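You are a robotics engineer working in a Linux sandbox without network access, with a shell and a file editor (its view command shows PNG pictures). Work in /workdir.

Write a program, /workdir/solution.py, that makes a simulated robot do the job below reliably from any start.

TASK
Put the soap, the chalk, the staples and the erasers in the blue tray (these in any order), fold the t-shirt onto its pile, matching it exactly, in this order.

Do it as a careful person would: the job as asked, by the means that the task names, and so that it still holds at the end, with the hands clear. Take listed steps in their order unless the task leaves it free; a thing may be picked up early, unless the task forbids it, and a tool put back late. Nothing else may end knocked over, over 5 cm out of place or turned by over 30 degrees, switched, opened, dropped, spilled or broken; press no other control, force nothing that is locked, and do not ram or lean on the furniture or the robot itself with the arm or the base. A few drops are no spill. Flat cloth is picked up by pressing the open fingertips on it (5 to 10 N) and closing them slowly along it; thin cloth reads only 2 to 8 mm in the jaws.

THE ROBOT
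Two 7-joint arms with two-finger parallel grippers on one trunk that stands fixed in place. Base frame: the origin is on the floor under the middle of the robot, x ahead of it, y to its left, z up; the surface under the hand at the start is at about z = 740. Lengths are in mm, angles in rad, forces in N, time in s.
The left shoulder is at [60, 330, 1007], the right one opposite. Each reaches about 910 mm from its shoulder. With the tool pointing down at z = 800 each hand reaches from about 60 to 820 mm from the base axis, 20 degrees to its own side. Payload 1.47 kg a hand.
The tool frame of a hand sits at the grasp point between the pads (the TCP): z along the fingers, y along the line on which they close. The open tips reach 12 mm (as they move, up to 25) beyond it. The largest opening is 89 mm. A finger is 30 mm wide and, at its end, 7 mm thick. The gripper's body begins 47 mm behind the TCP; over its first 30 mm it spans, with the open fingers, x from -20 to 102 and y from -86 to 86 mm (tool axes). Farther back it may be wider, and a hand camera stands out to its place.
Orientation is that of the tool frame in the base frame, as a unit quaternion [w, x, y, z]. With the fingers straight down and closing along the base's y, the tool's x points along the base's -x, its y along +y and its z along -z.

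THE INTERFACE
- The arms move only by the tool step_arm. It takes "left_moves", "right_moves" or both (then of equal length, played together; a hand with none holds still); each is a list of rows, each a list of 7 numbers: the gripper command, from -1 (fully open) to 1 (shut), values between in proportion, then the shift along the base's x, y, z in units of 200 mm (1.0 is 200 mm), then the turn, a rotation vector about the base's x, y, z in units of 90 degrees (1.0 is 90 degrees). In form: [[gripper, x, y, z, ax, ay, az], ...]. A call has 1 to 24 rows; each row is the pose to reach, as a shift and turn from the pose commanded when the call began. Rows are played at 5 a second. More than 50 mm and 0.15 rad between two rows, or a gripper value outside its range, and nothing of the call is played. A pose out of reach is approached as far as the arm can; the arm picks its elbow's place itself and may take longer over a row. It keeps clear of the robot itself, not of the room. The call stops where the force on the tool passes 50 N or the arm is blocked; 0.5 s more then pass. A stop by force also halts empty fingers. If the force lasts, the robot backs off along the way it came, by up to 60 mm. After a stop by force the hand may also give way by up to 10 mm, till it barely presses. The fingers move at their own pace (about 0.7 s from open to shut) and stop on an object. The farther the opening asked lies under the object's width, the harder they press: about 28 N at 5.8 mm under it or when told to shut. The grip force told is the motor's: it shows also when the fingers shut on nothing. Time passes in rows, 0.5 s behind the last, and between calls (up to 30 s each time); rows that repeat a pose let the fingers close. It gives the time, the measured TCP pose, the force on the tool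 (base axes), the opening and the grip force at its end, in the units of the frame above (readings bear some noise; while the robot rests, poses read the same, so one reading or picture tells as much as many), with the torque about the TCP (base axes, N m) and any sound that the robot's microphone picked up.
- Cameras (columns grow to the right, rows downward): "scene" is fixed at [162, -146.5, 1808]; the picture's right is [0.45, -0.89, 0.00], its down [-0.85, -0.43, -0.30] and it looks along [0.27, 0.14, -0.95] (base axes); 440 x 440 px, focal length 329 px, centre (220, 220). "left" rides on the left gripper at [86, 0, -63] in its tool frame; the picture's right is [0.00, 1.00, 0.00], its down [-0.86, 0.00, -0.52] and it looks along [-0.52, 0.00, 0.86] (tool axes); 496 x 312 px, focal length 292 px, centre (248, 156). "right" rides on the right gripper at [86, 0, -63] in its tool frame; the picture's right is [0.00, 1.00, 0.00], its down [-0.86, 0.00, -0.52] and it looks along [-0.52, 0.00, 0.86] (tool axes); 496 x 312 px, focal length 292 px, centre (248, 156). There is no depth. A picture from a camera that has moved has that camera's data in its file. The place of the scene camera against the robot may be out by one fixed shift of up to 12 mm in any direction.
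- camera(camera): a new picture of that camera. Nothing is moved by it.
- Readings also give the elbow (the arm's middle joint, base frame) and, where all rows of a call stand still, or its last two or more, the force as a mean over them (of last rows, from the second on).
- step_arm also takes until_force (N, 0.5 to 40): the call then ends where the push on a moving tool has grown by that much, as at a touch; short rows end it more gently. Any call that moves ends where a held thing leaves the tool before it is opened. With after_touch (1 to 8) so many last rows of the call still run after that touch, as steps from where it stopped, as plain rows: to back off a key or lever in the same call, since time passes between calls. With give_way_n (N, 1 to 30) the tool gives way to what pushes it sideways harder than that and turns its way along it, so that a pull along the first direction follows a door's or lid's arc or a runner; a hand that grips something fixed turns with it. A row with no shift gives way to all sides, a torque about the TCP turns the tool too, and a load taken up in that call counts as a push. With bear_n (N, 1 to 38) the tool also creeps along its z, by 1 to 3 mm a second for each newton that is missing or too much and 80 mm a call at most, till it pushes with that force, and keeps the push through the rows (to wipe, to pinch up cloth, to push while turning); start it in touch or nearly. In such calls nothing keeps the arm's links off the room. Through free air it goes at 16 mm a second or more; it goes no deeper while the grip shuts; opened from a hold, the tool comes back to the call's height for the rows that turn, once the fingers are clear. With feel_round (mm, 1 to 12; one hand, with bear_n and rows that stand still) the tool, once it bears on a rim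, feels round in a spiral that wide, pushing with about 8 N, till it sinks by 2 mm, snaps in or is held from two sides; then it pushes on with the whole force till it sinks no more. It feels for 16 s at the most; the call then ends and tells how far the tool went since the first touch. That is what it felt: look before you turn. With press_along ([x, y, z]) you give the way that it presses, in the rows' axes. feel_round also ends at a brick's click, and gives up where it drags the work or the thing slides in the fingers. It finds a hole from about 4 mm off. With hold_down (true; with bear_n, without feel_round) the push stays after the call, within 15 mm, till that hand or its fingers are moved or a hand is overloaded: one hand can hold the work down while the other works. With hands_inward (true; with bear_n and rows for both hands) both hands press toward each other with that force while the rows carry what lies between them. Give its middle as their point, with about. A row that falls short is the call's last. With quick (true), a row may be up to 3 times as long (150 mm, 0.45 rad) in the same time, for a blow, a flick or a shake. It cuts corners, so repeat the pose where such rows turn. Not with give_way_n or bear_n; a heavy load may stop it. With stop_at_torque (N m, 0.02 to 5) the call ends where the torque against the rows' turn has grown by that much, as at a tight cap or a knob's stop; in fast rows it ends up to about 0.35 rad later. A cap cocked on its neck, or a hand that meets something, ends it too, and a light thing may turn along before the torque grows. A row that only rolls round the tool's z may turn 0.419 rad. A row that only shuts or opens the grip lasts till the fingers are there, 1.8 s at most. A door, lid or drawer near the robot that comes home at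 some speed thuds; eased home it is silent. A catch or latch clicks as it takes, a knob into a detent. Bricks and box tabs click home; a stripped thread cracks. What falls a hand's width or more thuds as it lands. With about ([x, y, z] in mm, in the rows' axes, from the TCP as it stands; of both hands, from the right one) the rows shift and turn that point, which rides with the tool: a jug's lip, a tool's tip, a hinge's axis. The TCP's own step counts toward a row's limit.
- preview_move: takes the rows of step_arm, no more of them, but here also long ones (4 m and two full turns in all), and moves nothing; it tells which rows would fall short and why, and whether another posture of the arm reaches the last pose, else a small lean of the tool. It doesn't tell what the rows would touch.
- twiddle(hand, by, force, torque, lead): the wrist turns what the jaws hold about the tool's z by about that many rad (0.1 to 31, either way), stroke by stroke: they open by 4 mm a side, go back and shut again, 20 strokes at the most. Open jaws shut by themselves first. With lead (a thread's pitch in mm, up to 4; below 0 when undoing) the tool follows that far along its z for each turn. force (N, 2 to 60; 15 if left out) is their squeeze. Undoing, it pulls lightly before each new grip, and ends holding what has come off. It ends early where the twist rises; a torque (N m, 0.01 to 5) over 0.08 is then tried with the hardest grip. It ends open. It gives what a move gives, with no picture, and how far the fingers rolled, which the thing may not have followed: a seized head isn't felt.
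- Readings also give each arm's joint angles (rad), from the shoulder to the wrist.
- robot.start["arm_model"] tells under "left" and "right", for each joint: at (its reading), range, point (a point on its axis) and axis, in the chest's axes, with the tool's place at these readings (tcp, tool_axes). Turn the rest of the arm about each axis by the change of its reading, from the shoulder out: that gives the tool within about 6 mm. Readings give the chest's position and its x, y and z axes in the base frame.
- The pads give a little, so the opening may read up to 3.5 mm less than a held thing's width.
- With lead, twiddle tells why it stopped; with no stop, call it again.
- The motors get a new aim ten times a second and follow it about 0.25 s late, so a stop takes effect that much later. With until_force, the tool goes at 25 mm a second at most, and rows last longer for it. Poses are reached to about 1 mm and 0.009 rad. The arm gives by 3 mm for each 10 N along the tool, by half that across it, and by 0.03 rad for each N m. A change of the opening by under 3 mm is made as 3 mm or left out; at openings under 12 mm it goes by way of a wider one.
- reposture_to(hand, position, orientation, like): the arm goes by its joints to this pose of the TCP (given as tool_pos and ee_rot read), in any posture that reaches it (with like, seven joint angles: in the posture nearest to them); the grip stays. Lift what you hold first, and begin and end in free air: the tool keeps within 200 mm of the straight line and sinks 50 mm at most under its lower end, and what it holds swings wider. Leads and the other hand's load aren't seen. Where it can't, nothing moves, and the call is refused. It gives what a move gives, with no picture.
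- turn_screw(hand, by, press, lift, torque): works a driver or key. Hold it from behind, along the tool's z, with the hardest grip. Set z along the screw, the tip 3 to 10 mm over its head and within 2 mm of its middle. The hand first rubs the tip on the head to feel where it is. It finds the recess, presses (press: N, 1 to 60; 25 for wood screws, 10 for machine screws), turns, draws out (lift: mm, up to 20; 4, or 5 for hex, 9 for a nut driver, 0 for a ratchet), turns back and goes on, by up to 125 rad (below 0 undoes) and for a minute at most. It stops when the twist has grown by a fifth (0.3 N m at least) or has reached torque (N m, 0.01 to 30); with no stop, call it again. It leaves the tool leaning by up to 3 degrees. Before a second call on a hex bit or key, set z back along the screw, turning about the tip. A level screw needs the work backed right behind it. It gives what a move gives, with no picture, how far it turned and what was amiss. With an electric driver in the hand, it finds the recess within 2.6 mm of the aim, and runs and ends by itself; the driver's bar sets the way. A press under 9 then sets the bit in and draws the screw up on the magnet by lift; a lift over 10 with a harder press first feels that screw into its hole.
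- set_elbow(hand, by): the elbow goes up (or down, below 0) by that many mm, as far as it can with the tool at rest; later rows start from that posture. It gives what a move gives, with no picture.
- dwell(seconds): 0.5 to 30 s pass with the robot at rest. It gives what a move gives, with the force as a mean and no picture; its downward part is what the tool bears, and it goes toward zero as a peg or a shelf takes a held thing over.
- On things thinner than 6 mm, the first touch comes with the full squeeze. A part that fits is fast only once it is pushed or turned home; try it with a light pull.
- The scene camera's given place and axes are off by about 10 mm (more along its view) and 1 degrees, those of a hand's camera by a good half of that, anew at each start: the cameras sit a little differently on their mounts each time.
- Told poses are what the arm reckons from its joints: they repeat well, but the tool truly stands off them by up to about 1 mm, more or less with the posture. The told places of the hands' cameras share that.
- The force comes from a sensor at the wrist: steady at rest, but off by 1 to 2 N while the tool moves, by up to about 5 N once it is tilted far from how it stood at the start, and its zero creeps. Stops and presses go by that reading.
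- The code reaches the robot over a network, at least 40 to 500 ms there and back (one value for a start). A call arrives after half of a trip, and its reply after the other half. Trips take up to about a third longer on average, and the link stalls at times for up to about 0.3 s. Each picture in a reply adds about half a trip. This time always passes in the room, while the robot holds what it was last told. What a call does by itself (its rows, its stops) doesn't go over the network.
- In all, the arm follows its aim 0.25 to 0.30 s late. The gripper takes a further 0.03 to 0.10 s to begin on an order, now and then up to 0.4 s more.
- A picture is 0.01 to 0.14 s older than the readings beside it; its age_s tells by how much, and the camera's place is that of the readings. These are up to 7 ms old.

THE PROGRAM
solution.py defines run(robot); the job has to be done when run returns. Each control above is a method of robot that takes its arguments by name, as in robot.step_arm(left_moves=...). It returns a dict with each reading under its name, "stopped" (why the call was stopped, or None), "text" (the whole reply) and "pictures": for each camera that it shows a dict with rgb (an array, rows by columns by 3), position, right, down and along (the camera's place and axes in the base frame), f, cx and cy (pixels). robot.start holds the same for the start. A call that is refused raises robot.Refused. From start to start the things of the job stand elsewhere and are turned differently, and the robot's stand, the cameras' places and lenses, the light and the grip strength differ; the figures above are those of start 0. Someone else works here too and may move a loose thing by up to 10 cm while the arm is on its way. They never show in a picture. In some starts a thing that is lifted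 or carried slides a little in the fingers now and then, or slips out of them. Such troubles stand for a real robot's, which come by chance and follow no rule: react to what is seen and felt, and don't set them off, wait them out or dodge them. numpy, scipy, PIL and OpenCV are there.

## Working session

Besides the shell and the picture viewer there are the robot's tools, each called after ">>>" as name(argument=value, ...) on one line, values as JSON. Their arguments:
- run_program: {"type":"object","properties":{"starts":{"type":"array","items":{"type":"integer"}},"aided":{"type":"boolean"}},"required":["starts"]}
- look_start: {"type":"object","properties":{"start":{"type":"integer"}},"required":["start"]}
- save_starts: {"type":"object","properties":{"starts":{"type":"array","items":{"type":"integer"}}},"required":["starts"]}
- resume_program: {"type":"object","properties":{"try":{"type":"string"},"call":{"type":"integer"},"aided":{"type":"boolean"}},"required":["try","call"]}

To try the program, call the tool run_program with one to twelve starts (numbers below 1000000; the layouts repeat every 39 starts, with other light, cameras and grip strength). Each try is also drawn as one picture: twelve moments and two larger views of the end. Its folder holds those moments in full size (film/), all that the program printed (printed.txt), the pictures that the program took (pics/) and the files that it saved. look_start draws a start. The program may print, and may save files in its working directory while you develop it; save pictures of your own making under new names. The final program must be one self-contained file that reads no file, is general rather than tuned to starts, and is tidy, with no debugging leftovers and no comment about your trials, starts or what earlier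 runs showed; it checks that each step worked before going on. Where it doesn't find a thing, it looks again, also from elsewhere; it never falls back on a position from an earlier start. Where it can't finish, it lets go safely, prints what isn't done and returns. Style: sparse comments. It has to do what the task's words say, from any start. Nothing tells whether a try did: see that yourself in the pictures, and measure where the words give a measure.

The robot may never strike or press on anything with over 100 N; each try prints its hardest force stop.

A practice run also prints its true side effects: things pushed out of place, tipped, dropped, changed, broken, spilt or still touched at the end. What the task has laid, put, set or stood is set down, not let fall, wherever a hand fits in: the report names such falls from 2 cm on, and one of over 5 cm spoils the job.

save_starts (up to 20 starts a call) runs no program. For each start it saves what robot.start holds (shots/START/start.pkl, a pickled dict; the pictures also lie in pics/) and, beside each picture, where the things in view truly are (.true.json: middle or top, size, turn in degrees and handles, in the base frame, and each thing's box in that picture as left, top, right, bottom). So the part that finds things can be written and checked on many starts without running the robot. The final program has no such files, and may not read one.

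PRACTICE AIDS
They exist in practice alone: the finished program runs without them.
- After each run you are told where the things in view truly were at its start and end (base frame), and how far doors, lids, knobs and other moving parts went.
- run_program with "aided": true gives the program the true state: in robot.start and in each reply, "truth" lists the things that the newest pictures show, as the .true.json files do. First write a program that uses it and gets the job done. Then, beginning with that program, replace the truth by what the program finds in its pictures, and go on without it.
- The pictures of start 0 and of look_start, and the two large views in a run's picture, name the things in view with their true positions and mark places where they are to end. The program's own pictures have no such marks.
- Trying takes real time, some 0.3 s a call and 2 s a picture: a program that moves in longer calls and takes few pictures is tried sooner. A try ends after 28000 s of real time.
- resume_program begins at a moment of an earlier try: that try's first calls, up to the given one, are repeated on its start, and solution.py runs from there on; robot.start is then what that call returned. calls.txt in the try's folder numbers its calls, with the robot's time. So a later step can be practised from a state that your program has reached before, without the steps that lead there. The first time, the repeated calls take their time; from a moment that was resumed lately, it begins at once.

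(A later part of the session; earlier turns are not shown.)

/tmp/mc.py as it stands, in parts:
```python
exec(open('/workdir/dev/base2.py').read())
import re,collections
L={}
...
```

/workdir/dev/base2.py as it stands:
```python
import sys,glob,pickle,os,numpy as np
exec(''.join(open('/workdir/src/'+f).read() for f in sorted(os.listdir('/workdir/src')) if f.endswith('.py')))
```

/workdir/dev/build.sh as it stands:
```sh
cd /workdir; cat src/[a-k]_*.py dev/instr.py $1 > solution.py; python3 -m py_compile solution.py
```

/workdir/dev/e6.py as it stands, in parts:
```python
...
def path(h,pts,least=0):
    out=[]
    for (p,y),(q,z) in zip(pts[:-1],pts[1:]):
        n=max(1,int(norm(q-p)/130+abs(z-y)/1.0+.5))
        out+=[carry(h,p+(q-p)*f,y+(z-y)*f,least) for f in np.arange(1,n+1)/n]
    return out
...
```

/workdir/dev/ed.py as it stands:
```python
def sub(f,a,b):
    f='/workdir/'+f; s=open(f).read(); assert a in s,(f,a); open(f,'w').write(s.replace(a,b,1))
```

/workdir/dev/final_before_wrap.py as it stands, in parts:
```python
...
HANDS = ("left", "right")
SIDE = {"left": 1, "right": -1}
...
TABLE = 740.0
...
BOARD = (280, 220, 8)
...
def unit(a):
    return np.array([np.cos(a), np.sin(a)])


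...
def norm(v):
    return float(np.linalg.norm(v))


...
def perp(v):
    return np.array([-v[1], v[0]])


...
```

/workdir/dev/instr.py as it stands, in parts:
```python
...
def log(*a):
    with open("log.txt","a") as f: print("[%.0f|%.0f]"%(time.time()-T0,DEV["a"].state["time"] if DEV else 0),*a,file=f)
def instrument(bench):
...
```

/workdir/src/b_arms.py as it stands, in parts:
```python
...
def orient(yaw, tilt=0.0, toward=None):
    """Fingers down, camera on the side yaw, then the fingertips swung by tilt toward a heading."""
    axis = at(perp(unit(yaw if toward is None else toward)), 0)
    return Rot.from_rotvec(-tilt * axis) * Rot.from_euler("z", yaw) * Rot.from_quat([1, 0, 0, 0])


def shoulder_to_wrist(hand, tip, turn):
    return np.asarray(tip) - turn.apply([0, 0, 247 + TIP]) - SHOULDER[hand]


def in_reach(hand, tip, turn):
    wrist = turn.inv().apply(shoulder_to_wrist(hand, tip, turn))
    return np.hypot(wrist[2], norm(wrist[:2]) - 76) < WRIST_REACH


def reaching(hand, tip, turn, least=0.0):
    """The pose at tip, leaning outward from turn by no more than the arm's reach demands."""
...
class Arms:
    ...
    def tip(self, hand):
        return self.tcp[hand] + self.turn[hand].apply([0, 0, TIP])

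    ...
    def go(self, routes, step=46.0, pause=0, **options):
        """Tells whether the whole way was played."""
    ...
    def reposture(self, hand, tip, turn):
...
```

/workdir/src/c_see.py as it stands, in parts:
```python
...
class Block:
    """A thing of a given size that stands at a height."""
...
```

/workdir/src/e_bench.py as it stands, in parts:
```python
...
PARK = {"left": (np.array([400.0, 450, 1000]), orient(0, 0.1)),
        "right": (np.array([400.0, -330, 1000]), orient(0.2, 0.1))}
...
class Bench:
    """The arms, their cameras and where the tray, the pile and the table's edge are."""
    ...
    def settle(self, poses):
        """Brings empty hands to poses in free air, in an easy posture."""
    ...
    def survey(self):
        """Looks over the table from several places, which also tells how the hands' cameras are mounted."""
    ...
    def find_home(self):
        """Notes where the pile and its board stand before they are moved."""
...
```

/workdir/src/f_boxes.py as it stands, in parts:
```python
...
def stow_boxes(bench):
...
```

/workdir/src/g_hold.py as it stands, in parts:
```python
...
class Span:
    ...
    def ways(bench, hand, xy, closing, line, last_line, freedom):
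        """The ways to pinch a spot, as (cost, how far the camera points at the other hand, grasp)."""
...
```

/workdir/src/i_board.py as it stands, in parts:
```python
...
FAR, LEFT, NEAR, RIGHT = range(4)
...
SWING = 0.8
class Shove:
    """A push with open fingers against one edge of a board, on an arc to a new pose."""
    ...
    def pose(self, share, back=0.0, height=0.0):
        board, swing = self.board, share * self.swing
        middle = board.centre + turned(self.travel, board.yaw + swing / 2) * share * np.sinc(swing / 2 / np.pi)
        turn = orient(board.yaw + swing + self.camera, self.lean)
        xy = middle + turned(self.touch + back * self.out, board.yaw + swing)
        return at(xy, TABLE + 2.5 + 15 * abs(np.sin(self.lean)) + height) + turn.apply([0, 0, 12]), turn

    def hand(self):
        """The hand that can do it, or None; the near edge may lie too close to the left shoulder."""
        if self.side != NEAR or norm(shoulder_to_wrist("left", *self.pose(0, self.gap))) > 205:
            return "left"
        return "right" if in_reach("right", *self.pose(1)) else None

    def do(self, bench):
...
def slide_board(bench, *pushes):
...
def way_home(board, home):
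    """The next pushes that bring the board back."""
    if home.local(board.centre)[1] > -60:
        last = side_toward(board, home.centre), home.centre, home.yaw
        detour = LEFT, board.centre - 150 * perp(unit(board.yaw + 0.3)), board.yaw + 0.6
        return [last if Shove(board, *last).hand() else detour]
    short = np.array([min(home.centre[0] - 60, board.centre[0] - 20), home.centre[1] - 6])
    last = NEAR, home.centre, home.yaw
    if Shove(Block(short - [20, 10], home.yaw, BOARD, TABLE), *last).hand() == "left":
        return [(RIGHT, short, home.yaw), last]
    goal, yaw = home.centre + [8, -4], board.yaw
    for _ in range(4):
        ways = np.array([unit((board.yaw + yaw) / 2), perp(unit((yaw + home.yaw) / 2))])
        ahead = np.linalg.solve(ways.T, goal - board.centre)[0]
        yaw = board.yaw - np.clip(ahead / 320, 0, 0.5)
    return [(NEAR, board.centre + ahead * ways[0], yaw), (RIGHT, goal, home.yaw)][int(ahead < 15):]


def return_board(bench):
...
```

```bash
cd /workdir; python3 - <<'EOF'
import sys; sys.path.insert(0,'/workdir/dev')
from ed import sub
sub('src/i_board.py','''    def hand(self):
        """The hand that can do it, or None; the near edge may lie too close to the left shoulder."""
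        if self.side != NEAR or norm(shoulder_to_wrist("left", *self.pose(0, self.gap))) > 205:
            return "left"
        return "right" if in_reach("right", *self.pose(1)) else None
''','''    def room(self):
        """How near the left wrist comes to its shoulder, which limits pushes on the near edge."""
        return norm(shoulder_to_wrist("left", *self.pose(0, self.gap)))

    def hand(self):
        if self.room() < 205 and in_reach("right", *self.pose(1)):
            return "right"
        return "left" if self.room() > 178 else None
''')
sub('src/i_board.py','''    short = np.array([min(home.centre[0] - 60, board.centre[0] - 20), home.centre[1] - 6])
    last = NEAR, home.centre, home.yaw
    if Shove(Block(short - [20, 10], home.yaw, BOARD, TABLE), *last).hand() == "left":
        return [(RIGHT, short, home.yaw), last]
''','')
sub('src/i_board.py','''    return [(NEAR, board.centre + ahead * ways[0], yaw), (RIGHT, goal, home.yaw)][int(ahead < 15):]
''','''    short = np.array([min(home.centre[0] - 60, board.centre[0] - 20), home.centre[1] - 6])
    first, last = (NEAR, board.centre + ahead * ways[0], yaw), (NEAR, home.centre, home.yaw)
    if Shove(Block(short, home.yaw, BOARD, TABLE), *last).room() > min(Shove(board, *first).room(), 215):
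        return [(RIGHT, short, home.yaw), last]
    return [first, (RIGHT, goal, home.yaw)][int(ahead < 15):]
''')
EOF
sed -n '/^def way_home/,/^def return_board/p' src/i_board.py
cat > /tmp/o.py <<'EOF'
exec(open('/tmp/mc.py').read().split("R=np.random")[0])
m={s:1e9 for s in range(4)}
for k,(edge,x,y,yaw) in L.items():
    home=Block((x,y),yaw,BOARD,TABLE); X=max(edge+150,420); fw=np.array([min(x-75,X-10),y-8]); c=np.array([X,y-180])
    for b,p in ((home,(FAR,fw,yaw)),(Block(fw,yaw,BOARD,TABLE),(LEFT,c,yaw/2+.8)),(Block(c,yaw/2+.8,BOARD,TABLE),(RIGHT,fw,yaw))):
        m[p[0]]=min(m[p[0]],Shove(b,*p).room())
print(m)
EOF
python3 /tmp/o.py; python3 /tmp/mc.py
```

```text
def way_home(board, home):
    """The next pushes that bring the board back."""
    if home.local(board.centre)[1] > -60:
        last = side_toward(board, home.centre), home.centre, home.yaw
        detour = LEFT, board.centre - 150 * perp(unit(board.yaw + 0.3)), board.yaw + 0.6
        return [last if Shove(board, *last).hand() else detour]
    goal, yaw = home.centre + [8, -4], board.yaw
    for _ in range(4):
        ways = np.array([unit((board.yaw + yaw) / 2), perp(unit((yaw + home.yaw) / 2))])
        ahead = np.linalg.solve(ways.T, goal - board.centre)[0]
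        yaw = board.yaw - np.clip(ahead / 320, 0, 0.5)
    short = np.array([min(home.centre[0] - 60, board.centre[0] - 20), home.centre[1] - 6])
    first, last = (NEAR, board.centre + ahead * ways[0], yaw), (NEAR, home.centre, home.yaw)
    if Shove(Block(short, home.yaw, BOARD, TABLE), *last).room() > min(Shove(board, *first).room(), 215):
        return [(RIGHT, short, home.yaw), last]
    return [first, (RIGHT, goal, home.yaw)][int(ahead < 15):]


def return_board(bench):
{0: 559.4149020787653, 1: 386.56558944028995, 2: 1000000000.0, 3: 432.7655446512555}
0 288 530 565 0.13 [('RN', 199), ('NR', 1)]
11 186 434 679 -0.02 [('RN', 200)]
17 341 577 461 -0.04 [('NR', 198), ('NRF', 2)]
19 337 570 612 0.06 [('RN', 200)]
37 184 412 466 -0.11 [('NR', 179), ('nR', 14), ('NRF', 3), ('R', 2), ('RR', 1), ('nRR', 1)]
9 242 472 675 0.04 [('RN', 200)]
1 190 427 596 -0.01 [('RN', 200)]
14 189 400 568 -0.03 [('RN', 200)]
18 237 450 550 -0.07 [('RN', 198), ('R0LRN', 1), ('RNR', 1)]
23 288 524 557 0.07 [('RN', 200)]
3 341 564 507 -0.06 [('RN', 177), ('NR', 23)]
7 289 530 521 -0.08 [('NR', 100), ('RN', 96), ('R0LRN', 2), ('NRF', 1), ('NRR', 1)]
10 239 431 618 -0.09 [('RN', 199), ('RNN', 1)]
15 189 384 511 -0.1 [('R', 114), ('NR', 38), ('nR', 28), ('RN', 5), ('R0LRN', 4), ('RF', 3)]
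16 339 575 570 -0.03 [('RN', 200)]
2 341 566 518 -0.09 [('RN', 200)]
26 236 441 602 0.03 [('RN', 200)]
36 239 482 468 0.07 [('NR', 194), ('nR', 4), ('NRF', 2)]
5 338 575 578 0.0 [('RN', 200)]
6 238 478 558 0.04 [('RN', 198), ('R0LRN', 1), ('RNF', 1)]
8 339 554 500 -0.06 [('NR', 124), ('RN', 74), ('NRF', 2)]
12 237 450 510 0.04 [('NR', 146), ('nR', 50), ('NRF', 3), ('nRR', 1)]
13 239 445 662 -0.11 [('RN', 200)]
21 288 525 616 0.09 [('RN', 200)]
25 239 451 528 0.02 [('NR', 97), ('nR', 60), ('RN', 20), ('R0LRN', 9), ('R0LnR', 6), ('R0LR0LnR', 3)]
29 241 485 603 0.03 [('RN', 200)]
35 340 579 451 0.0 [('NR', 196), ('NRR', 3), ('NRF', 1)]
4 340 554 459 -0.03 [('NR', 193), ('NRF', 6), ('NRR', 1)]
410 290 519 572 0.01 [('RN', 200)]
412 340 550 502 0.07 [('NR', 198), ('NRR', 1), ('NRF', 1)]
414 340 571 559 -0.14 [('RN', 200)]
417 340 557 499 0.02 [('NR', 182), ('RN', 15), ('NRR', 2), ('NRF', 1)]
418 290 488 608 -0.02 [('RN', 200)]
420 290 487 504 -0.08 [('NR', 159), ('nR', 25), ('RN', 11), ('NRF', 2), ('R0LNR', 1), ('R0LRN', 1)]
421 290 498 563 0.11 [('RN', 200)]
422 340 554 509 0.08 [('NR', 177), ('RN', 18), ('NRF', 5)]
423 290 511 558 0.05 [('RN', 200)]
424 290 499 551 0.01 [('RN', 200)]
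428 290 503 610 -0.03 [('RN', 200)]
```

```bash
cd /workdir; python3 - <<'EOF'
import sys; sys.path.insert(0,'/workdir/dev')
from ed import sub
sub('src/i_board.py','''.room() > min(Shove(board, *first).room(), 215):''','''.room() > 212 or not Shove(board, *first).hand():''')
EOF
python3 /tmp/mc.py | grep -v "200)\]"; cat dev/run4.py; cat > dev/run5.py <<'EOF'


def run(robot):
    bench = Bench(robot); instrument(bench); arms = bench.arms; DEV["tag"]="probe"
    for hand in HANDS:
        arms.reposture(hand, np.array([450.0, 250 * SIDE[hand], 1030]), orient(0, 0.3))
    cases=[((435,505),0.0,(500,510),0.0),((400,520),0.0,(470,525),0.0),((470,455),0.05,(540,460),0.05),
           ((425,405),0.77,(480,445),0.55),((432,380),0.77,(500,425),0.5),((425,425),0.77,(480,465),0.55)]
    for c,y,c2,y2 in cases:
        s=Shove(Block(c,y,BOARD,TABLE),NEAR,np.array(c2,float),y2)
        bench.settle({**PARK, "left": reaching("left", *s.pose(0, 60, 170))})
        j0=arms.state["left_joint angles"]
        ok=arms.go({"left":[s.pose(0,s.gap,40)]})
        err=norm(np.array(arms.state["left_tool_pos"])-arms.tcp["left"]); j=arms.state["left_joint angles"]
        low=s.pose(0,s.gap,0)[0]-s.pose(0,s.gap,40)[0]
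        pv=robot.preview_move(left_moves=[[-1,*map(float,low/200),0,0,0]])["text"][-300:]
        ok2=arms.go({"left":[s.pose(f,0,40) for f in (0,.3)]},step=14)
        log("case",shoulder_to_wrist("left",*s.pose(0,s.gap)).round(),round(s.room()),ok,round(err,1),j0,j,ok2,pv)
        arms.go({"left":[reaching("left",arms.tip("left")+[0,0,130],arms.turn["left"])]})
EOF
cat > /tmp/c.py <<'EOF'
exec(open('/workdir/dev/base2.py').read())
cases=[((435,505),0.0,(500,510),0.0),((400,520),0.0,(470,525),0.0),((470,455),0.05,(540,460),0.05),
           ((425,405),0.77,(480,445),0.55),((432,380),0.77,(500,425),0.5),((425,425),0.77,(480,465),0.55)]
for c,y,c2,y2 in cases:
    s=Shove(Block(c,y,BOARD,TABLE),NEAR,np.array(c2,float),y2); print(shoulder_to_wrist("left",*s.pose(0,s.gap)).round(),round(s.room()),s.pose(.3)[0].round())
EOF
python3 /tmp/c.py
```

```text
17 341 577 461 -0.04 [('NR', 198), ('NRF', 2)]
37 184 412 466 -0.11 [('NR', 179), ('nR', 14), ('NRF', 3), ('R', 2), ('RR', 1), ('nRR', 1)]
18 237 450 550 -0.07 [('RN', 198), ('R0LRN', 1), ('RNR', 1)]
3 341 564 507 -0.06 [('RN', 195), ('NR', 5)]
7 289 530 521 -0.08 [('NR', 163), ('RN', 33), ('NRF', 2), ('R0LRN', 1), ('NRR', 1)]
10 239 431 618 -0.09 [('RN', 199), ('RNN', 1)]
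15 189 384 511 -0.1 [('R', 121), ('NR', 38), ('nR', 35), ('RF', 3), ('NRF', 3)]
36 239 482 468 0.07 [('NR', 193), ('nR', 5), ('NRF', 2)]
6 238 478 558 0.04 [('RN', 198), ('R0LRN', 1), ('RNF', 1)]
8 339 554 500 -0.06 [('RN', 115), ('NR', 83), ('NRF', 1), ('NRR', 1)]
12 237 450 510 0.04 [('NR', 152), ('nR', 44), ('NRF', 3), ('nRR', 1)]
25 239 451 528 0.02 [('NR', 94), ('nR', 80), ('RN', 10), ('R0LnR', 10), ('nRR', 2), ('nRF', 2)]
35 340 579 451 0.0 [('NR', 196), ('NRR', 3), ('NRF', 1)]
4 340 554 459 -0.03 [('NR', 195), ('NRF', 4), ('NRR', 1)]
412 340 550 502 0.07 [('NR', 198), ('NRR', 1), ('NRF', 1)]
417 340 557 499 0.02 [('NR', 157), ('RN', 40), ('NRR', 2), ('NRF', 1)]
420 290 487 504 -0.08 [('NR', 163), ('nR', 34), ('RN', 2), ('R0LnR', 1)]
422 340 554 509 0.08 [('NR', 155), ('RN', 40), ('NRF', 3), ('NRR', 2)]
_init=Bench.__init__
def init(self,robot):
    _init(self,robot); instrument(self); DEV.update(cap=CAP,bench=self)
Bench.__init__=init
CAP=820
_run=run
def run(robot):
    try:
        _run(robot); b=DEV["bench"]
        if b.arms.state["time"]<CAP:
            DEV["cap"]=1e4; finish(b,"end")
    except Exception:
        import traceback; log(traceback.format_exc())
[ 97. 164. -20.] 192 [322. 496. 737.]
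[ 62. 180. -20.] 191 [289. 512. 737.]
[133. 108. -20.] 172 [359. 447. 737.]
[142. -94. -20.] 171 [318. 359. 737.]
[ 146. -116.  -20.] 188 [325. 340. 737.]
[142. -74. -20.] 161 [318. 379. 737.]
```

```bash
cd /workdir; sh dev/build.sh dev/run5.py
```

```text
(no output)
```

>>> run_program(starts=[0], aided=true)

```text
start 0: the program ran to its end; ended at 44 s after 32 calls; force stops 0; side effects: none; picture: runs/023_start0/film.png
truly, at the start (base frame, mm): soap middle [382.0, 377.0, 754.0], turned -98.0 degrees; soft tray top [518.0, -132.0, 744.0], turned -88.0 degrees; chalk middle [403.0, 259.0, 752.0], turned -92.0 degrees; staples middle [369.0, 123.0, 753.0], turned -116.0 degrees; erasers middle [397.0, 20.0, 755.0], turned -94.0 degrees; teal t-shirt middle [597.0, 204.0, 772.0], its own corners (two of the hem, then the upper outer ends) [[676.0, 209.0, 741.0], [604.0, 200.0, 741.0], [547.0, 302.0, 741.0], [652.0, 127.0, 741.0]], the middle of its top edge [513.0, 226.0, 745.0], 20% lying open; blue tray middle [518.0, -132.0, 755.0], turned -88.0 degrees
truly, at the end (base frame, mm): soap middle [382.0, 377.0, 754.0], turned -98.0 degrees; soft tray top [518.0, -132.0, 744.0], turned -88.0 degrees; chalk middle [403.0, 259.0, 752.0], turned -92.0 degrees; staples middle [369.0, 123.0, 753.0], turned -116.0 degrees; erasers middle [397.0, 20.0, 755.0], turned -94.0 degrees; teal t-shirt middle [597.0, 204.0, 772.0], its own corners (two of the hem, then the upper outer ends) [[676.0, 209.0, 741.0], [604.0, 200.0, 741.0], [547.0, 302.0, 741.0], [652.0, 127.0, 741.0]], the middle of its top edge [513.0, 226.0, 745.0], 20% lying open; blue tray middle [518.0, -132.0, 755.0], turned -88.0 degrees; folded teal t-shirt middle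 [534.0, 561.0, 779.0], turned -81.0 degrees; soft goods tote middle [712.0, -340.0, 785.0], turned -90.0 degrees; folded teal t-shirt middle [545.0, 572.0, 758.0], turned -84.0 degrees; pile board middle [531.0, 565.0, 744.0], turned -82.0 degrees
```

```bash
cd /workdir; d=$(ls -d runs/* | tail -1); echo $d; cat $d/log.txt | cut -c1-600
```

```text
runs/023_start0
[6|4]    repost left True [0.691, -0.264, -0.244, 2.037, -0.065, 1.36, -2.674] [0.66, -0.571, -0.335, 2.374, -0.326, 1.045, 0.478]
[10|8]    repost right True [1.105, -0.613, -0.433, 2.112, -0.244, 1.593, -2.407] [0.667, -0.567, -0.342, 2.368, -0.326, 1.047, 0.471]
[19|14] case [ 97. 164. -20.] 192 True 0.3 [-0.096, -1.628, -0.88, 2.967, -0.801, 1.351, -0.239] [-0.105, -1.344, -1.56, 3.093, -1.475, 0.953, -0.187] True every row is in reach
[25|20] case [ 62. 180. -20.] 191 True 0.7 [-0.183, -1.761, -0.922, 2.944, -0.831, 1.499, -0.333] [-0.323, -1.599, -1.628, 3.1, -1.48, 1.225, -0.391] True every row is in reach
[30|24]   STOP None ["left hand out of reach, approached as far as the arm can: row 3 (row 3: the arm would meet the robot's body; short by 34.0 mm and 0.0 rad)"] [('l', [294.0, 443.0, 812.0], [0.098, -1.778, -1.456, 3.161, -1.513, 1.379, 0.162])]
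[32|26] case [133. 108. -20.] 172 False 0.0 [0.204, -1.744, -0.817, 3.03, -0.901, 1.422, 0.162] [0.098, -1.778, -1.456, 3.161, -1.513, 1.379, 0.162] True left hand would fall short: row 1 (row 1: the arm would meet the robot's body; short by 40.0 mm and 0.0 rad; another posture of the arm reaches the last pose)
[38|30]   STOP None ['left hand out of reach, approached as far as the arm can: row 3 (row 3: joint 4 at its end (1 is at the shoulder); short by 10.0 mm and 0.0 rad)'] [('l', [277.0, 307.0, 787.0], [1.377, -1.656, -1.23, 3.159, -1.562, 1.864, 2.103])]
[40|32] case [142. -94. -20.] 171 False 0.0 [0.935, -1.264, -0.22, 3.004, -0.618, 1.452, 1.737] [1.377, -1.656, -1.23, 3.159, -1.562, 1.864, 2.103] True left hand would fall short: row 1 (row 1: the arm would meet the robot's body; short by 30.0 mm and 0.0 rad; another posture of the arm reaches the last pose)
[47|38] case [ 146. -116.  -20.] 188 True 1.0 [1.532, -1.325, -0.567, 2.906, -0.887, 1.759, 2.152] [1.41, -1.18, -1.129, 3.11, -1.454, 1.44, 2.238] True every row is in reach
[53|42]   STOP None ['left hand out of reach, approached as far as the arm can: row 3 (row 3: joint 2, 4 at its end (1 is at the shoulder); short by 39.0 mm and 0.0 rad)'] [('l', [274.0, 325.0, 815.0], [1.435, -2.019, -1.115, 3.166, -1.508, 2.222, 2.018])]
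[54|43]   STOP None ['left hand out of reach, approached as far as the arm can: row 2 (row 2: joint 2, 4 at its end (1 is at the shoulder); short by 12.0 mm and 0.0 rad)'] [('l', [281.0, 331.0, 809.0], [1.384, -2.021, -1.192, 3.166, -1.593, 2.215, 1.963])]
[54|43] case [142. -74. -20.] 161 False 0.0 [1.197, -1.454, -0.44, 2.993, -0.826, 1.717, 1.871] [1.435, -2.019, -1.115, 3.166, -1.508, 2.222, 2.018] False left hand would fall short: row 1 (row 1: joint 2, 4 at its end (1 is at the shoulder); short by 37.0 mm and 0.0 rad; another posture of the arm reaches the last pose)
```

```bash
cd /workdir; python3 - <<'EOF'
import sys; sys.path.insert(0,'/workdir/dev')
from ed import sub
sub('src/i_board.py','self.room() > 178','self.room() > 188')
EOF
python3 /tmp/mc.py | grep -v "200)\]"; cat > dev/run6.py <<'EOF'


def run(robot):
    bench = Bench(robot); instrument(bench)
    bench.survey(); stow_boxes(bench); bench.find_home(); home=bench.home
    slide_board(bench, (FAR, home.centre-[105,8], home.yaw))
    log("board",bench.board.centre,bench.board.yaw)
    return_board(bench)
    log("board",bench.board.centre,bench.board.yaw)
EOF
sh dev/build.sh dev/run6.py
```

```text
0 288 530 565 0.13 [('RN', 199), ('R0LRN', 1)]
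17 341 577 461 -0.04 [('NR', 198), ('NRF', 2)]
37 184 412 466 -0.11 [('NR', 179), ('nR', 14), ('NRF', 3), ('R', 2), ('RR', 1), ('nRR', 1)]
14 189 400 568 -0.03 [('RN', 198), ('R0LRN', 2)]
18 237 450 550 -0.07 [('RN', 190), ('R0LRN', 9), ('RN...', 1)]
3 341 564 507 -0.06 [('RN', 194), ('NR', 6)]
7 289 530 521 -0.08 [('NR', 147), ('RN', 49), ('NRF', 2), ('R0LRN', 2)]
15 189 384 511 -0.1 [('R', 123), ('NR', 37), ('nR', 35), ('NRF', 3), ('RF', 2)]
36 239 482 468 0.07 [('NR', 194), ('nR', 4), ('NRF', 2)]
6 238 478 558 0.04 [('RN', 197), ('R0LRN', 3)]
8 339 554 500 -0.06 [('RN', 116), ('NR', 82), ('NRF', 1), ('NRR', 1)]
12 237 450 510 0.04 [('NR', 150), ('nR', 46), ('NRF', 3), ('nRR', 1)]
25 239 451 528 0.02 [('NR', 104), ('nR', 69), ('R0LnR', 14), ('RN', 5), ('R0LR0LnR', 3), ('NRF', 2)]
35 340 579 451 0.0 [('NR', 196), ('NRR', 3), ('NRF', 1)]
4 340 554 459 -0.03 [('NR', 194), ('NRF', 5), ('NRR', 1)]
410 290 519 572 0.01 [('RN', 199), ('RNR', 1)]
412 340 550 502 0.07 [('NR', 197), ('NRR', 2), ('NRF', 1)]
417 340 557 499 0.02 [('NR', 164), ('RN', 33), ('NRR', 2), ('NRF', 1)]
420 290 487 504 -0.08 [('NR', 162), ('nR', 28), ('R0LnR', 5), ('RN', 2), ('NRF', 2), ('R0LR0LR0LnR', 1)]
421 290 498 563 0.11 [('RN', 199), ('R0LRN', 1)]
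422 340 554 509 0.08 [('NR', 153), ('RN', 42), ('NRF', 5)]
424 290 499 551 0.01 [('RN', 198), ('R0LRN', 2)]
```

>>> run_program(starts=[32,30,27], aided=true)

```text
start 32: the program ran to its end; ended at 220 s after 105 calls; force stops 0; side effects: none; picture: runs/024_start32/film.png
truly, at the start (base frame, mm): soap middle [431.0, 321.0, 754.0], turned -74.0 degrees; soft tray top [548.0, -182.0, 744.0], turned -87.0 degrees; chalk middle [415.0, 170.0, 752.0], turned -76.0 degrees; staples middle [406.0, 63.0, 753.0], turned -94.0 degrees; erasers middle [412.0, -28.0, 755.0], turned -90.0 degrees; teal t-shirt middle [650.0, 150.0, 775.0], its own corners (two of the hem, then the upper outer ends) [[643.0, 107.0, 741.0], [623.0, 156.0, 742.0], [640.0, 266.0, 741.0], [708.0, 111.0, 741.0]], the middle of its top edge [651.0, 180.0, 796.0], 18% lying open; blue tray middle [548.0, -182.0, 755.0], turned -87.0 degrees
truly, at the end (base frame, mm): soap middle [450.0, -184.0, 758.0], turned -87.0 degrees; soft tray top [545.0, -182.0, 744.0], turned -87.0 degrees; chalk middle [525.0, -183.0, 756.0], turned -87.0 degrees; staples middle [582.0, -181.0, 757.0], turned -87.0 degrees; erasers middle [640.0, -178.0, 759.0], turned -87.0 degrees; teal t-shirt middle [650.0, 151.0, 774.0], its own corners (two of the hem, then the upper outer ends) [[643.0, 107.0, 741.0], [623.0, 156.0, 742.0], [640.0, 266.0, 741.0], [708.0, 111.0, 741.0]], the middle of its top edge [651.0, 184.0, 792.0], 18% lying open; blue tray middle [545.0, -182.0, 755.0], turned -87.0 degrees; folded teal t-shirt middle [560.0, 504.0, 779.0], turned -84.0 degrees; folded teal t-shirt middle [571.0, 512.0, 758.0], turned -87.0 degrees; pile board middle [556.0, 508.0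, 744.0], turned -86.0 degrees

start 30: the program ran to its end; ended at 284 s after 147 calls; force stops 0; side effects: none; picture: runs/024_start30/film.png
truly, at the start (base frame, mm): soap middle [342.0, 313.0, 754.0], turned -105.0 degrees; soft tray top [533.0, -178.0, 744.0], turned -96.0 degrees; chalk middle [410.0, 221.0, 752.0], turned -91.0 degrees; staples middle [349.0, 79.0, 753.0], turned -102.0 degrees; erasers middle [345.0, -11.0, 755.0], turned -96.0 degrees; teal t-shirt middle [600.0, 176.0, 775.0], its own corners (two of the hem, then the upper outer ends) [[607.0, 220.0, 741.0], [627.0, 170.0, 742.0], [609.0, 61.0, 741.0], [542.0, 216.0, 741.0]], the middle of its top edge [599.0, 147.0, 796.0], 18% lying open; blue tray middle [533.0, -178.0, 755.0], turned -96.0 degrees; soft goods tote middle [712.0, -390.0, 785.0], turned -90.0 degrees
truly, at the end (base frame, mm): soap middle [437.0, -164.0, 758.0], turned -96.0 degrees; soft tray top [529.0, -178.0, 744.0], turned -96.0 degrees; chalk middle [508.0, -179.0, 756.0], turned -96.0 degrees; staples middle [565.0, -185.0, 757.0], turned -96.0 degrees; erasers middle [622.0, -188.0, 759.0], turned -96.0 degrees; teal t-shirt middle [536.0, 224.0, 760.0], its own corners (two of the hem, then the upper outer ends) [[570.0, 265.0, 741.0], [617.0, 179.0, 744.0], [581.0, 59.0, 743.0], [445.0, 350.0, 741.0]], the middle of its top edge [502.0, 183.0, 742.0], 30% lying open; blue tray middle [529.0, -178.0, 755.0], turned -96.0 degrees; folded teal t-shirt middle [489.0, 502.0, 779.0], turned -92.0 degrees; folded teal t-shirt middle [499.0, 502.0, 758.0], turned -95.0 degrees; pile board middle [485.0, 507.0, 744.0], turned -94.0 degrees; soft goods tote middle [712.0, -390.0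, 785.0], turned -90.0 degrees

start 27: the program ran to its end; ended at 192 s after 100 calls; force stops 0; side effects: none; picture: runs/024_start27/film.png
truly, at the start (base frame, mm): soap middle [436.0, 308.0, 754.0], turned -121.0 degrees; soft tray top [605.0, -182.0, 744.0], turned -91.0 degrees; chalk middle [463.0, 192.0, 752.0], turned -88.0 degrees; staples middle [464.0, 87.0, 753.0], turned -108.0 degrees; erasers middle [417.0, -24.0, 755.0], turned -73.0 degrees; teal t-shirt middle [647.0, 154.0, 772.0], its own corners (two of the hem, then the upper outer ends) [[726.0, 159.0, 741.0], [654.0, 150.0, 741.0], [598.0, 252.0, 741.0], [702.0, 77.0, 741.0]], the middle of its top edge [563.0, 176.0, 745.0], 20% lying open; blue tray middle [605.0, -182.0, 755.0], turned -91.0 degrees
truly, at the end (base frame, mm): soap middle [510.0, -176.0, 758.0], turned -91.0 degrees; soft tray top [602.0, -181.0, 744.0], turned -91.0 degrees; chalk middle [579.0, -183.0, 756.0], turned -91.0 degrees; staples middle [637.0, -181.0, 757.0], turned -91.0 degrees; erasers middle [695.0, -183.0, 759.0], turned -91.0 degrees; teal t-shirt middle [647.0, 154.0, 772.0], its own corners (two of the hem, then the upper outer ends) [[726.0, 159.0, 741.0], [654.0, 150.0, 741.0], [598.0, 252.0, 741.0], [702.0, 77.0, 741.0]], the middle of its top edge [563.0, 176.0, 745.0], 20% lying open; folded teal t-shirt middle [559.0, 496.0, 779.0], turned -88.0 degrees; blue tray middle [602.0, -181.0, 755.0], turned -91.0 degrees; folded teal t-shirt middle [570.0, 501.0, 758.0], turned -90.0 degrees; pile board middle [556.0, 500.0, 744.0], turned -89.0 degrees
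```

```bash
cd /workdir; for d in runs/024*; do echo $d; grep -E "push|board \[|home \[|STOP|Trace" $d/log.txt | grep -v truth | cut -c1-250; done
```

```text
runs/024_start27
[153|97]   STOP stopped in row 5 (right hand): the held thing left the tool; the commanded pose is now the [] [('r', [462.0, 50.0, 787.0], [1.0, 0.483, -0.267, 1.883, 0.173, 0.796, -0.965])]
[235|155] home [556.1  501.34] 0.022237378234219587 pile [556.69 499.16] 0.03723737823421959
[261|173]   push F left 105 [451.1  493.34] 0.02 True
[266|177] board [449.82 493.28] 0.019787804869770973
[281|189]   push N left 106 [556.1  501.34] 0.02 True
[286|192] board [554.   499.69] 0.016497807627849623
runs/024_start30
[205|128] home [484.54 507.27] -0.0812760089652618 pile [486.78 502.97] -0.0662760089652618
[228|144]   push F left 104 [379.54 499.27] -0.08 True
[232|148] board [380.73 499.16] -0.08264377989781543
[253|161]   push L left 152 [413.08 352.69] 0.52 True
[282|178]   push R left 150 [393.2  501.27] -0.08 True
[288|182]   push N None 89 [484.54 507.27] -0.08 True
[308|195]   push L left 152 [426.57 355.06] 0.52 True
[348|211]   push R left 148 [406.71 501.27] -0.08 True
[352|215]   push N None 75 [484.54 507.27] -0.08 True
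[367|228]   push L left 152 [440.   354.45] 0.51 True
[395|240]   STOP stopped in row 1 (left hand): the force on the tool changed by as much as was asked; the c [] [('l', [474.0, 203.0, 736.0], [0.785, 0.333, -0.45, 2.332, 0.164, 0.567, -0.845])]
[403|241]   push R left 150 [419.62 501.27] -0.08 False
[426|250]   STOP stopped in row 1 (left hand): the force on the tool changed by as much as was asked; the c [] [('l', [472.0, 203.0, 735.0], [0.801, 0.34, -0.466, 2.327, 0.178, 0.579, -0.86])]
[434|252]   push R left 150 [419.62 501.27] -0.08 False
[546|268]   push R left 149 [419.62 501.27] -0.08 True
[577|282]   push N left 62 [484.54 507.27] -0.08 True
[581|284] board [484.56 507.45] -0.0729709861230582
runs/024_start32
[225|146] home [554.52 510.01] 0.08571732049558758 pile [557.19 505.6 ] 0.10071732049558758
[248|164]   push F left 105 [449.52 502.01] 0.09 True
[253|167] board [449.99 501.45] 0.0860335954084033
[275|183]   push L left 152 [506.47 362.49] 0.69 True
[323|202]   push R left 140 [486.04 504.01] 0.09 True
[342|216]   push N left 70 [554.52 510.01] 0.09 True
[345|220] board [555.64 509.3 ] 0.07858713984439644
```

```bash
cd /workdir; python3 - <<'EOF'
import sys; sys.path.insert(0,'/workdir/dev')
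from ed import sub
sub('src/i_board.py','detour = LEFT, board.centre - 150 * perp(unit(board.yaw + 0.3)), board.yaw + 0.6','detour = LEFT, board.centre - 190 * perp(unit(board.yaw + 0.4)), board.yaw + SWING')
EOF
python3 /tmp/mc.py | grep "0L\|FAIL"; cat > /tmp/sheet.py <<'EOF'
import sys,glob,cv2,numpy as np,json,os
run,a,b,out=sys.argv[1],int(sys.argv[2]),int(sys.argv[3]),sys.argv[4]
ims=[]
for f in sorted(glob.glob(run+'/pics/*.png')):
    n=int(os.path.basename(f).split('_')[0])
    if a<=n<=b and 'scene' not in f:
        im=cv2.resize(cv2.imread(f),None,fx=.72,fy=.72,interpolation=cv2.INTER_AREA); cv2.putText(im,str(n),(3,14),0,.5,(255,255,255),1); ims.append(im)
n=5; ims+=[ims[0]*0]*(-len(ims)%n)
cv2.imwrite(out,np.vstack([np.hstack(ims[i:i+n]) for i in range(0,len(ims),n)]))
EOF
python3 /tmp/sheet.py runs/022_start410 165 230 v/s410.png; python3 /tmp/sheet.py runs/022_start421 211 462 v/s421.png; sed -n '150,172p' runs/022_start410/calls.txt | tr '\n' ';'
```

```text
0 288 530 565 0.13 [('RN', 199), ('R0LRN', 1)]
14 189 400 568 -0.03 [('RN', 198), ('R0LRN', 2)]
18 237 450 550 -0.07 [('RN', 190), ('R0LRN', 9), ('RN...', 1)]
7 289 530 521 -0.08 [('NR', 147), ('RN', 49), ('NRF', 2), ('R0LRN', 2)]
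6 238 478 558 0.04 [('RN', 197), ('R0LRN', 3)]
25 239 451 528 0.02 [('NR', 107), ('nR', 68), ('R0LNR', 18), ('RN', 5), ('NRR', 1), ('R0LnR', 1)]
30 288 485 507 -0.08 [('NR', 151), ('nR', 37), ('RN', 6), ('R0LNR', 3), ('NRR', 1), ('NRF', 1)]
420 290 487 504 -0.08 [('NR', 160), ('nR', 26), ('R0LNR', 6), ('NRF', 5), ('RN', 3)]
421 290 498 563 0.11 [('RN', 198), ('R0LRN', 2)]
424 290 499 551 0.01 [('RN', 199), ('R0LRN', 1)]
150 327.8 s camera;151 330.3 s step_arm;152 330.4 s camera;153 332.4 s step_arm;154 332.5 s camera;155 336.8 s step_arm;156 338.6 s step_arm;157 345.6 s step_arm;158 350.0 s step_arm;159 354.9 s step_arm;160 357.0 s step_arm;161 359.0 s step_arm;162 361.2 s step_arm;163 363.4 s step_arm;164 365.2 s step_arm;165 369.8 s step_arm;166 371.4 s step_arm;167 374.7 s step_arm;168 374.8 s camera;169 377.1 s step_arm;170 378.5 s step_arm;171 380.0 s step_arm;172 383.6 s step_arm;
```

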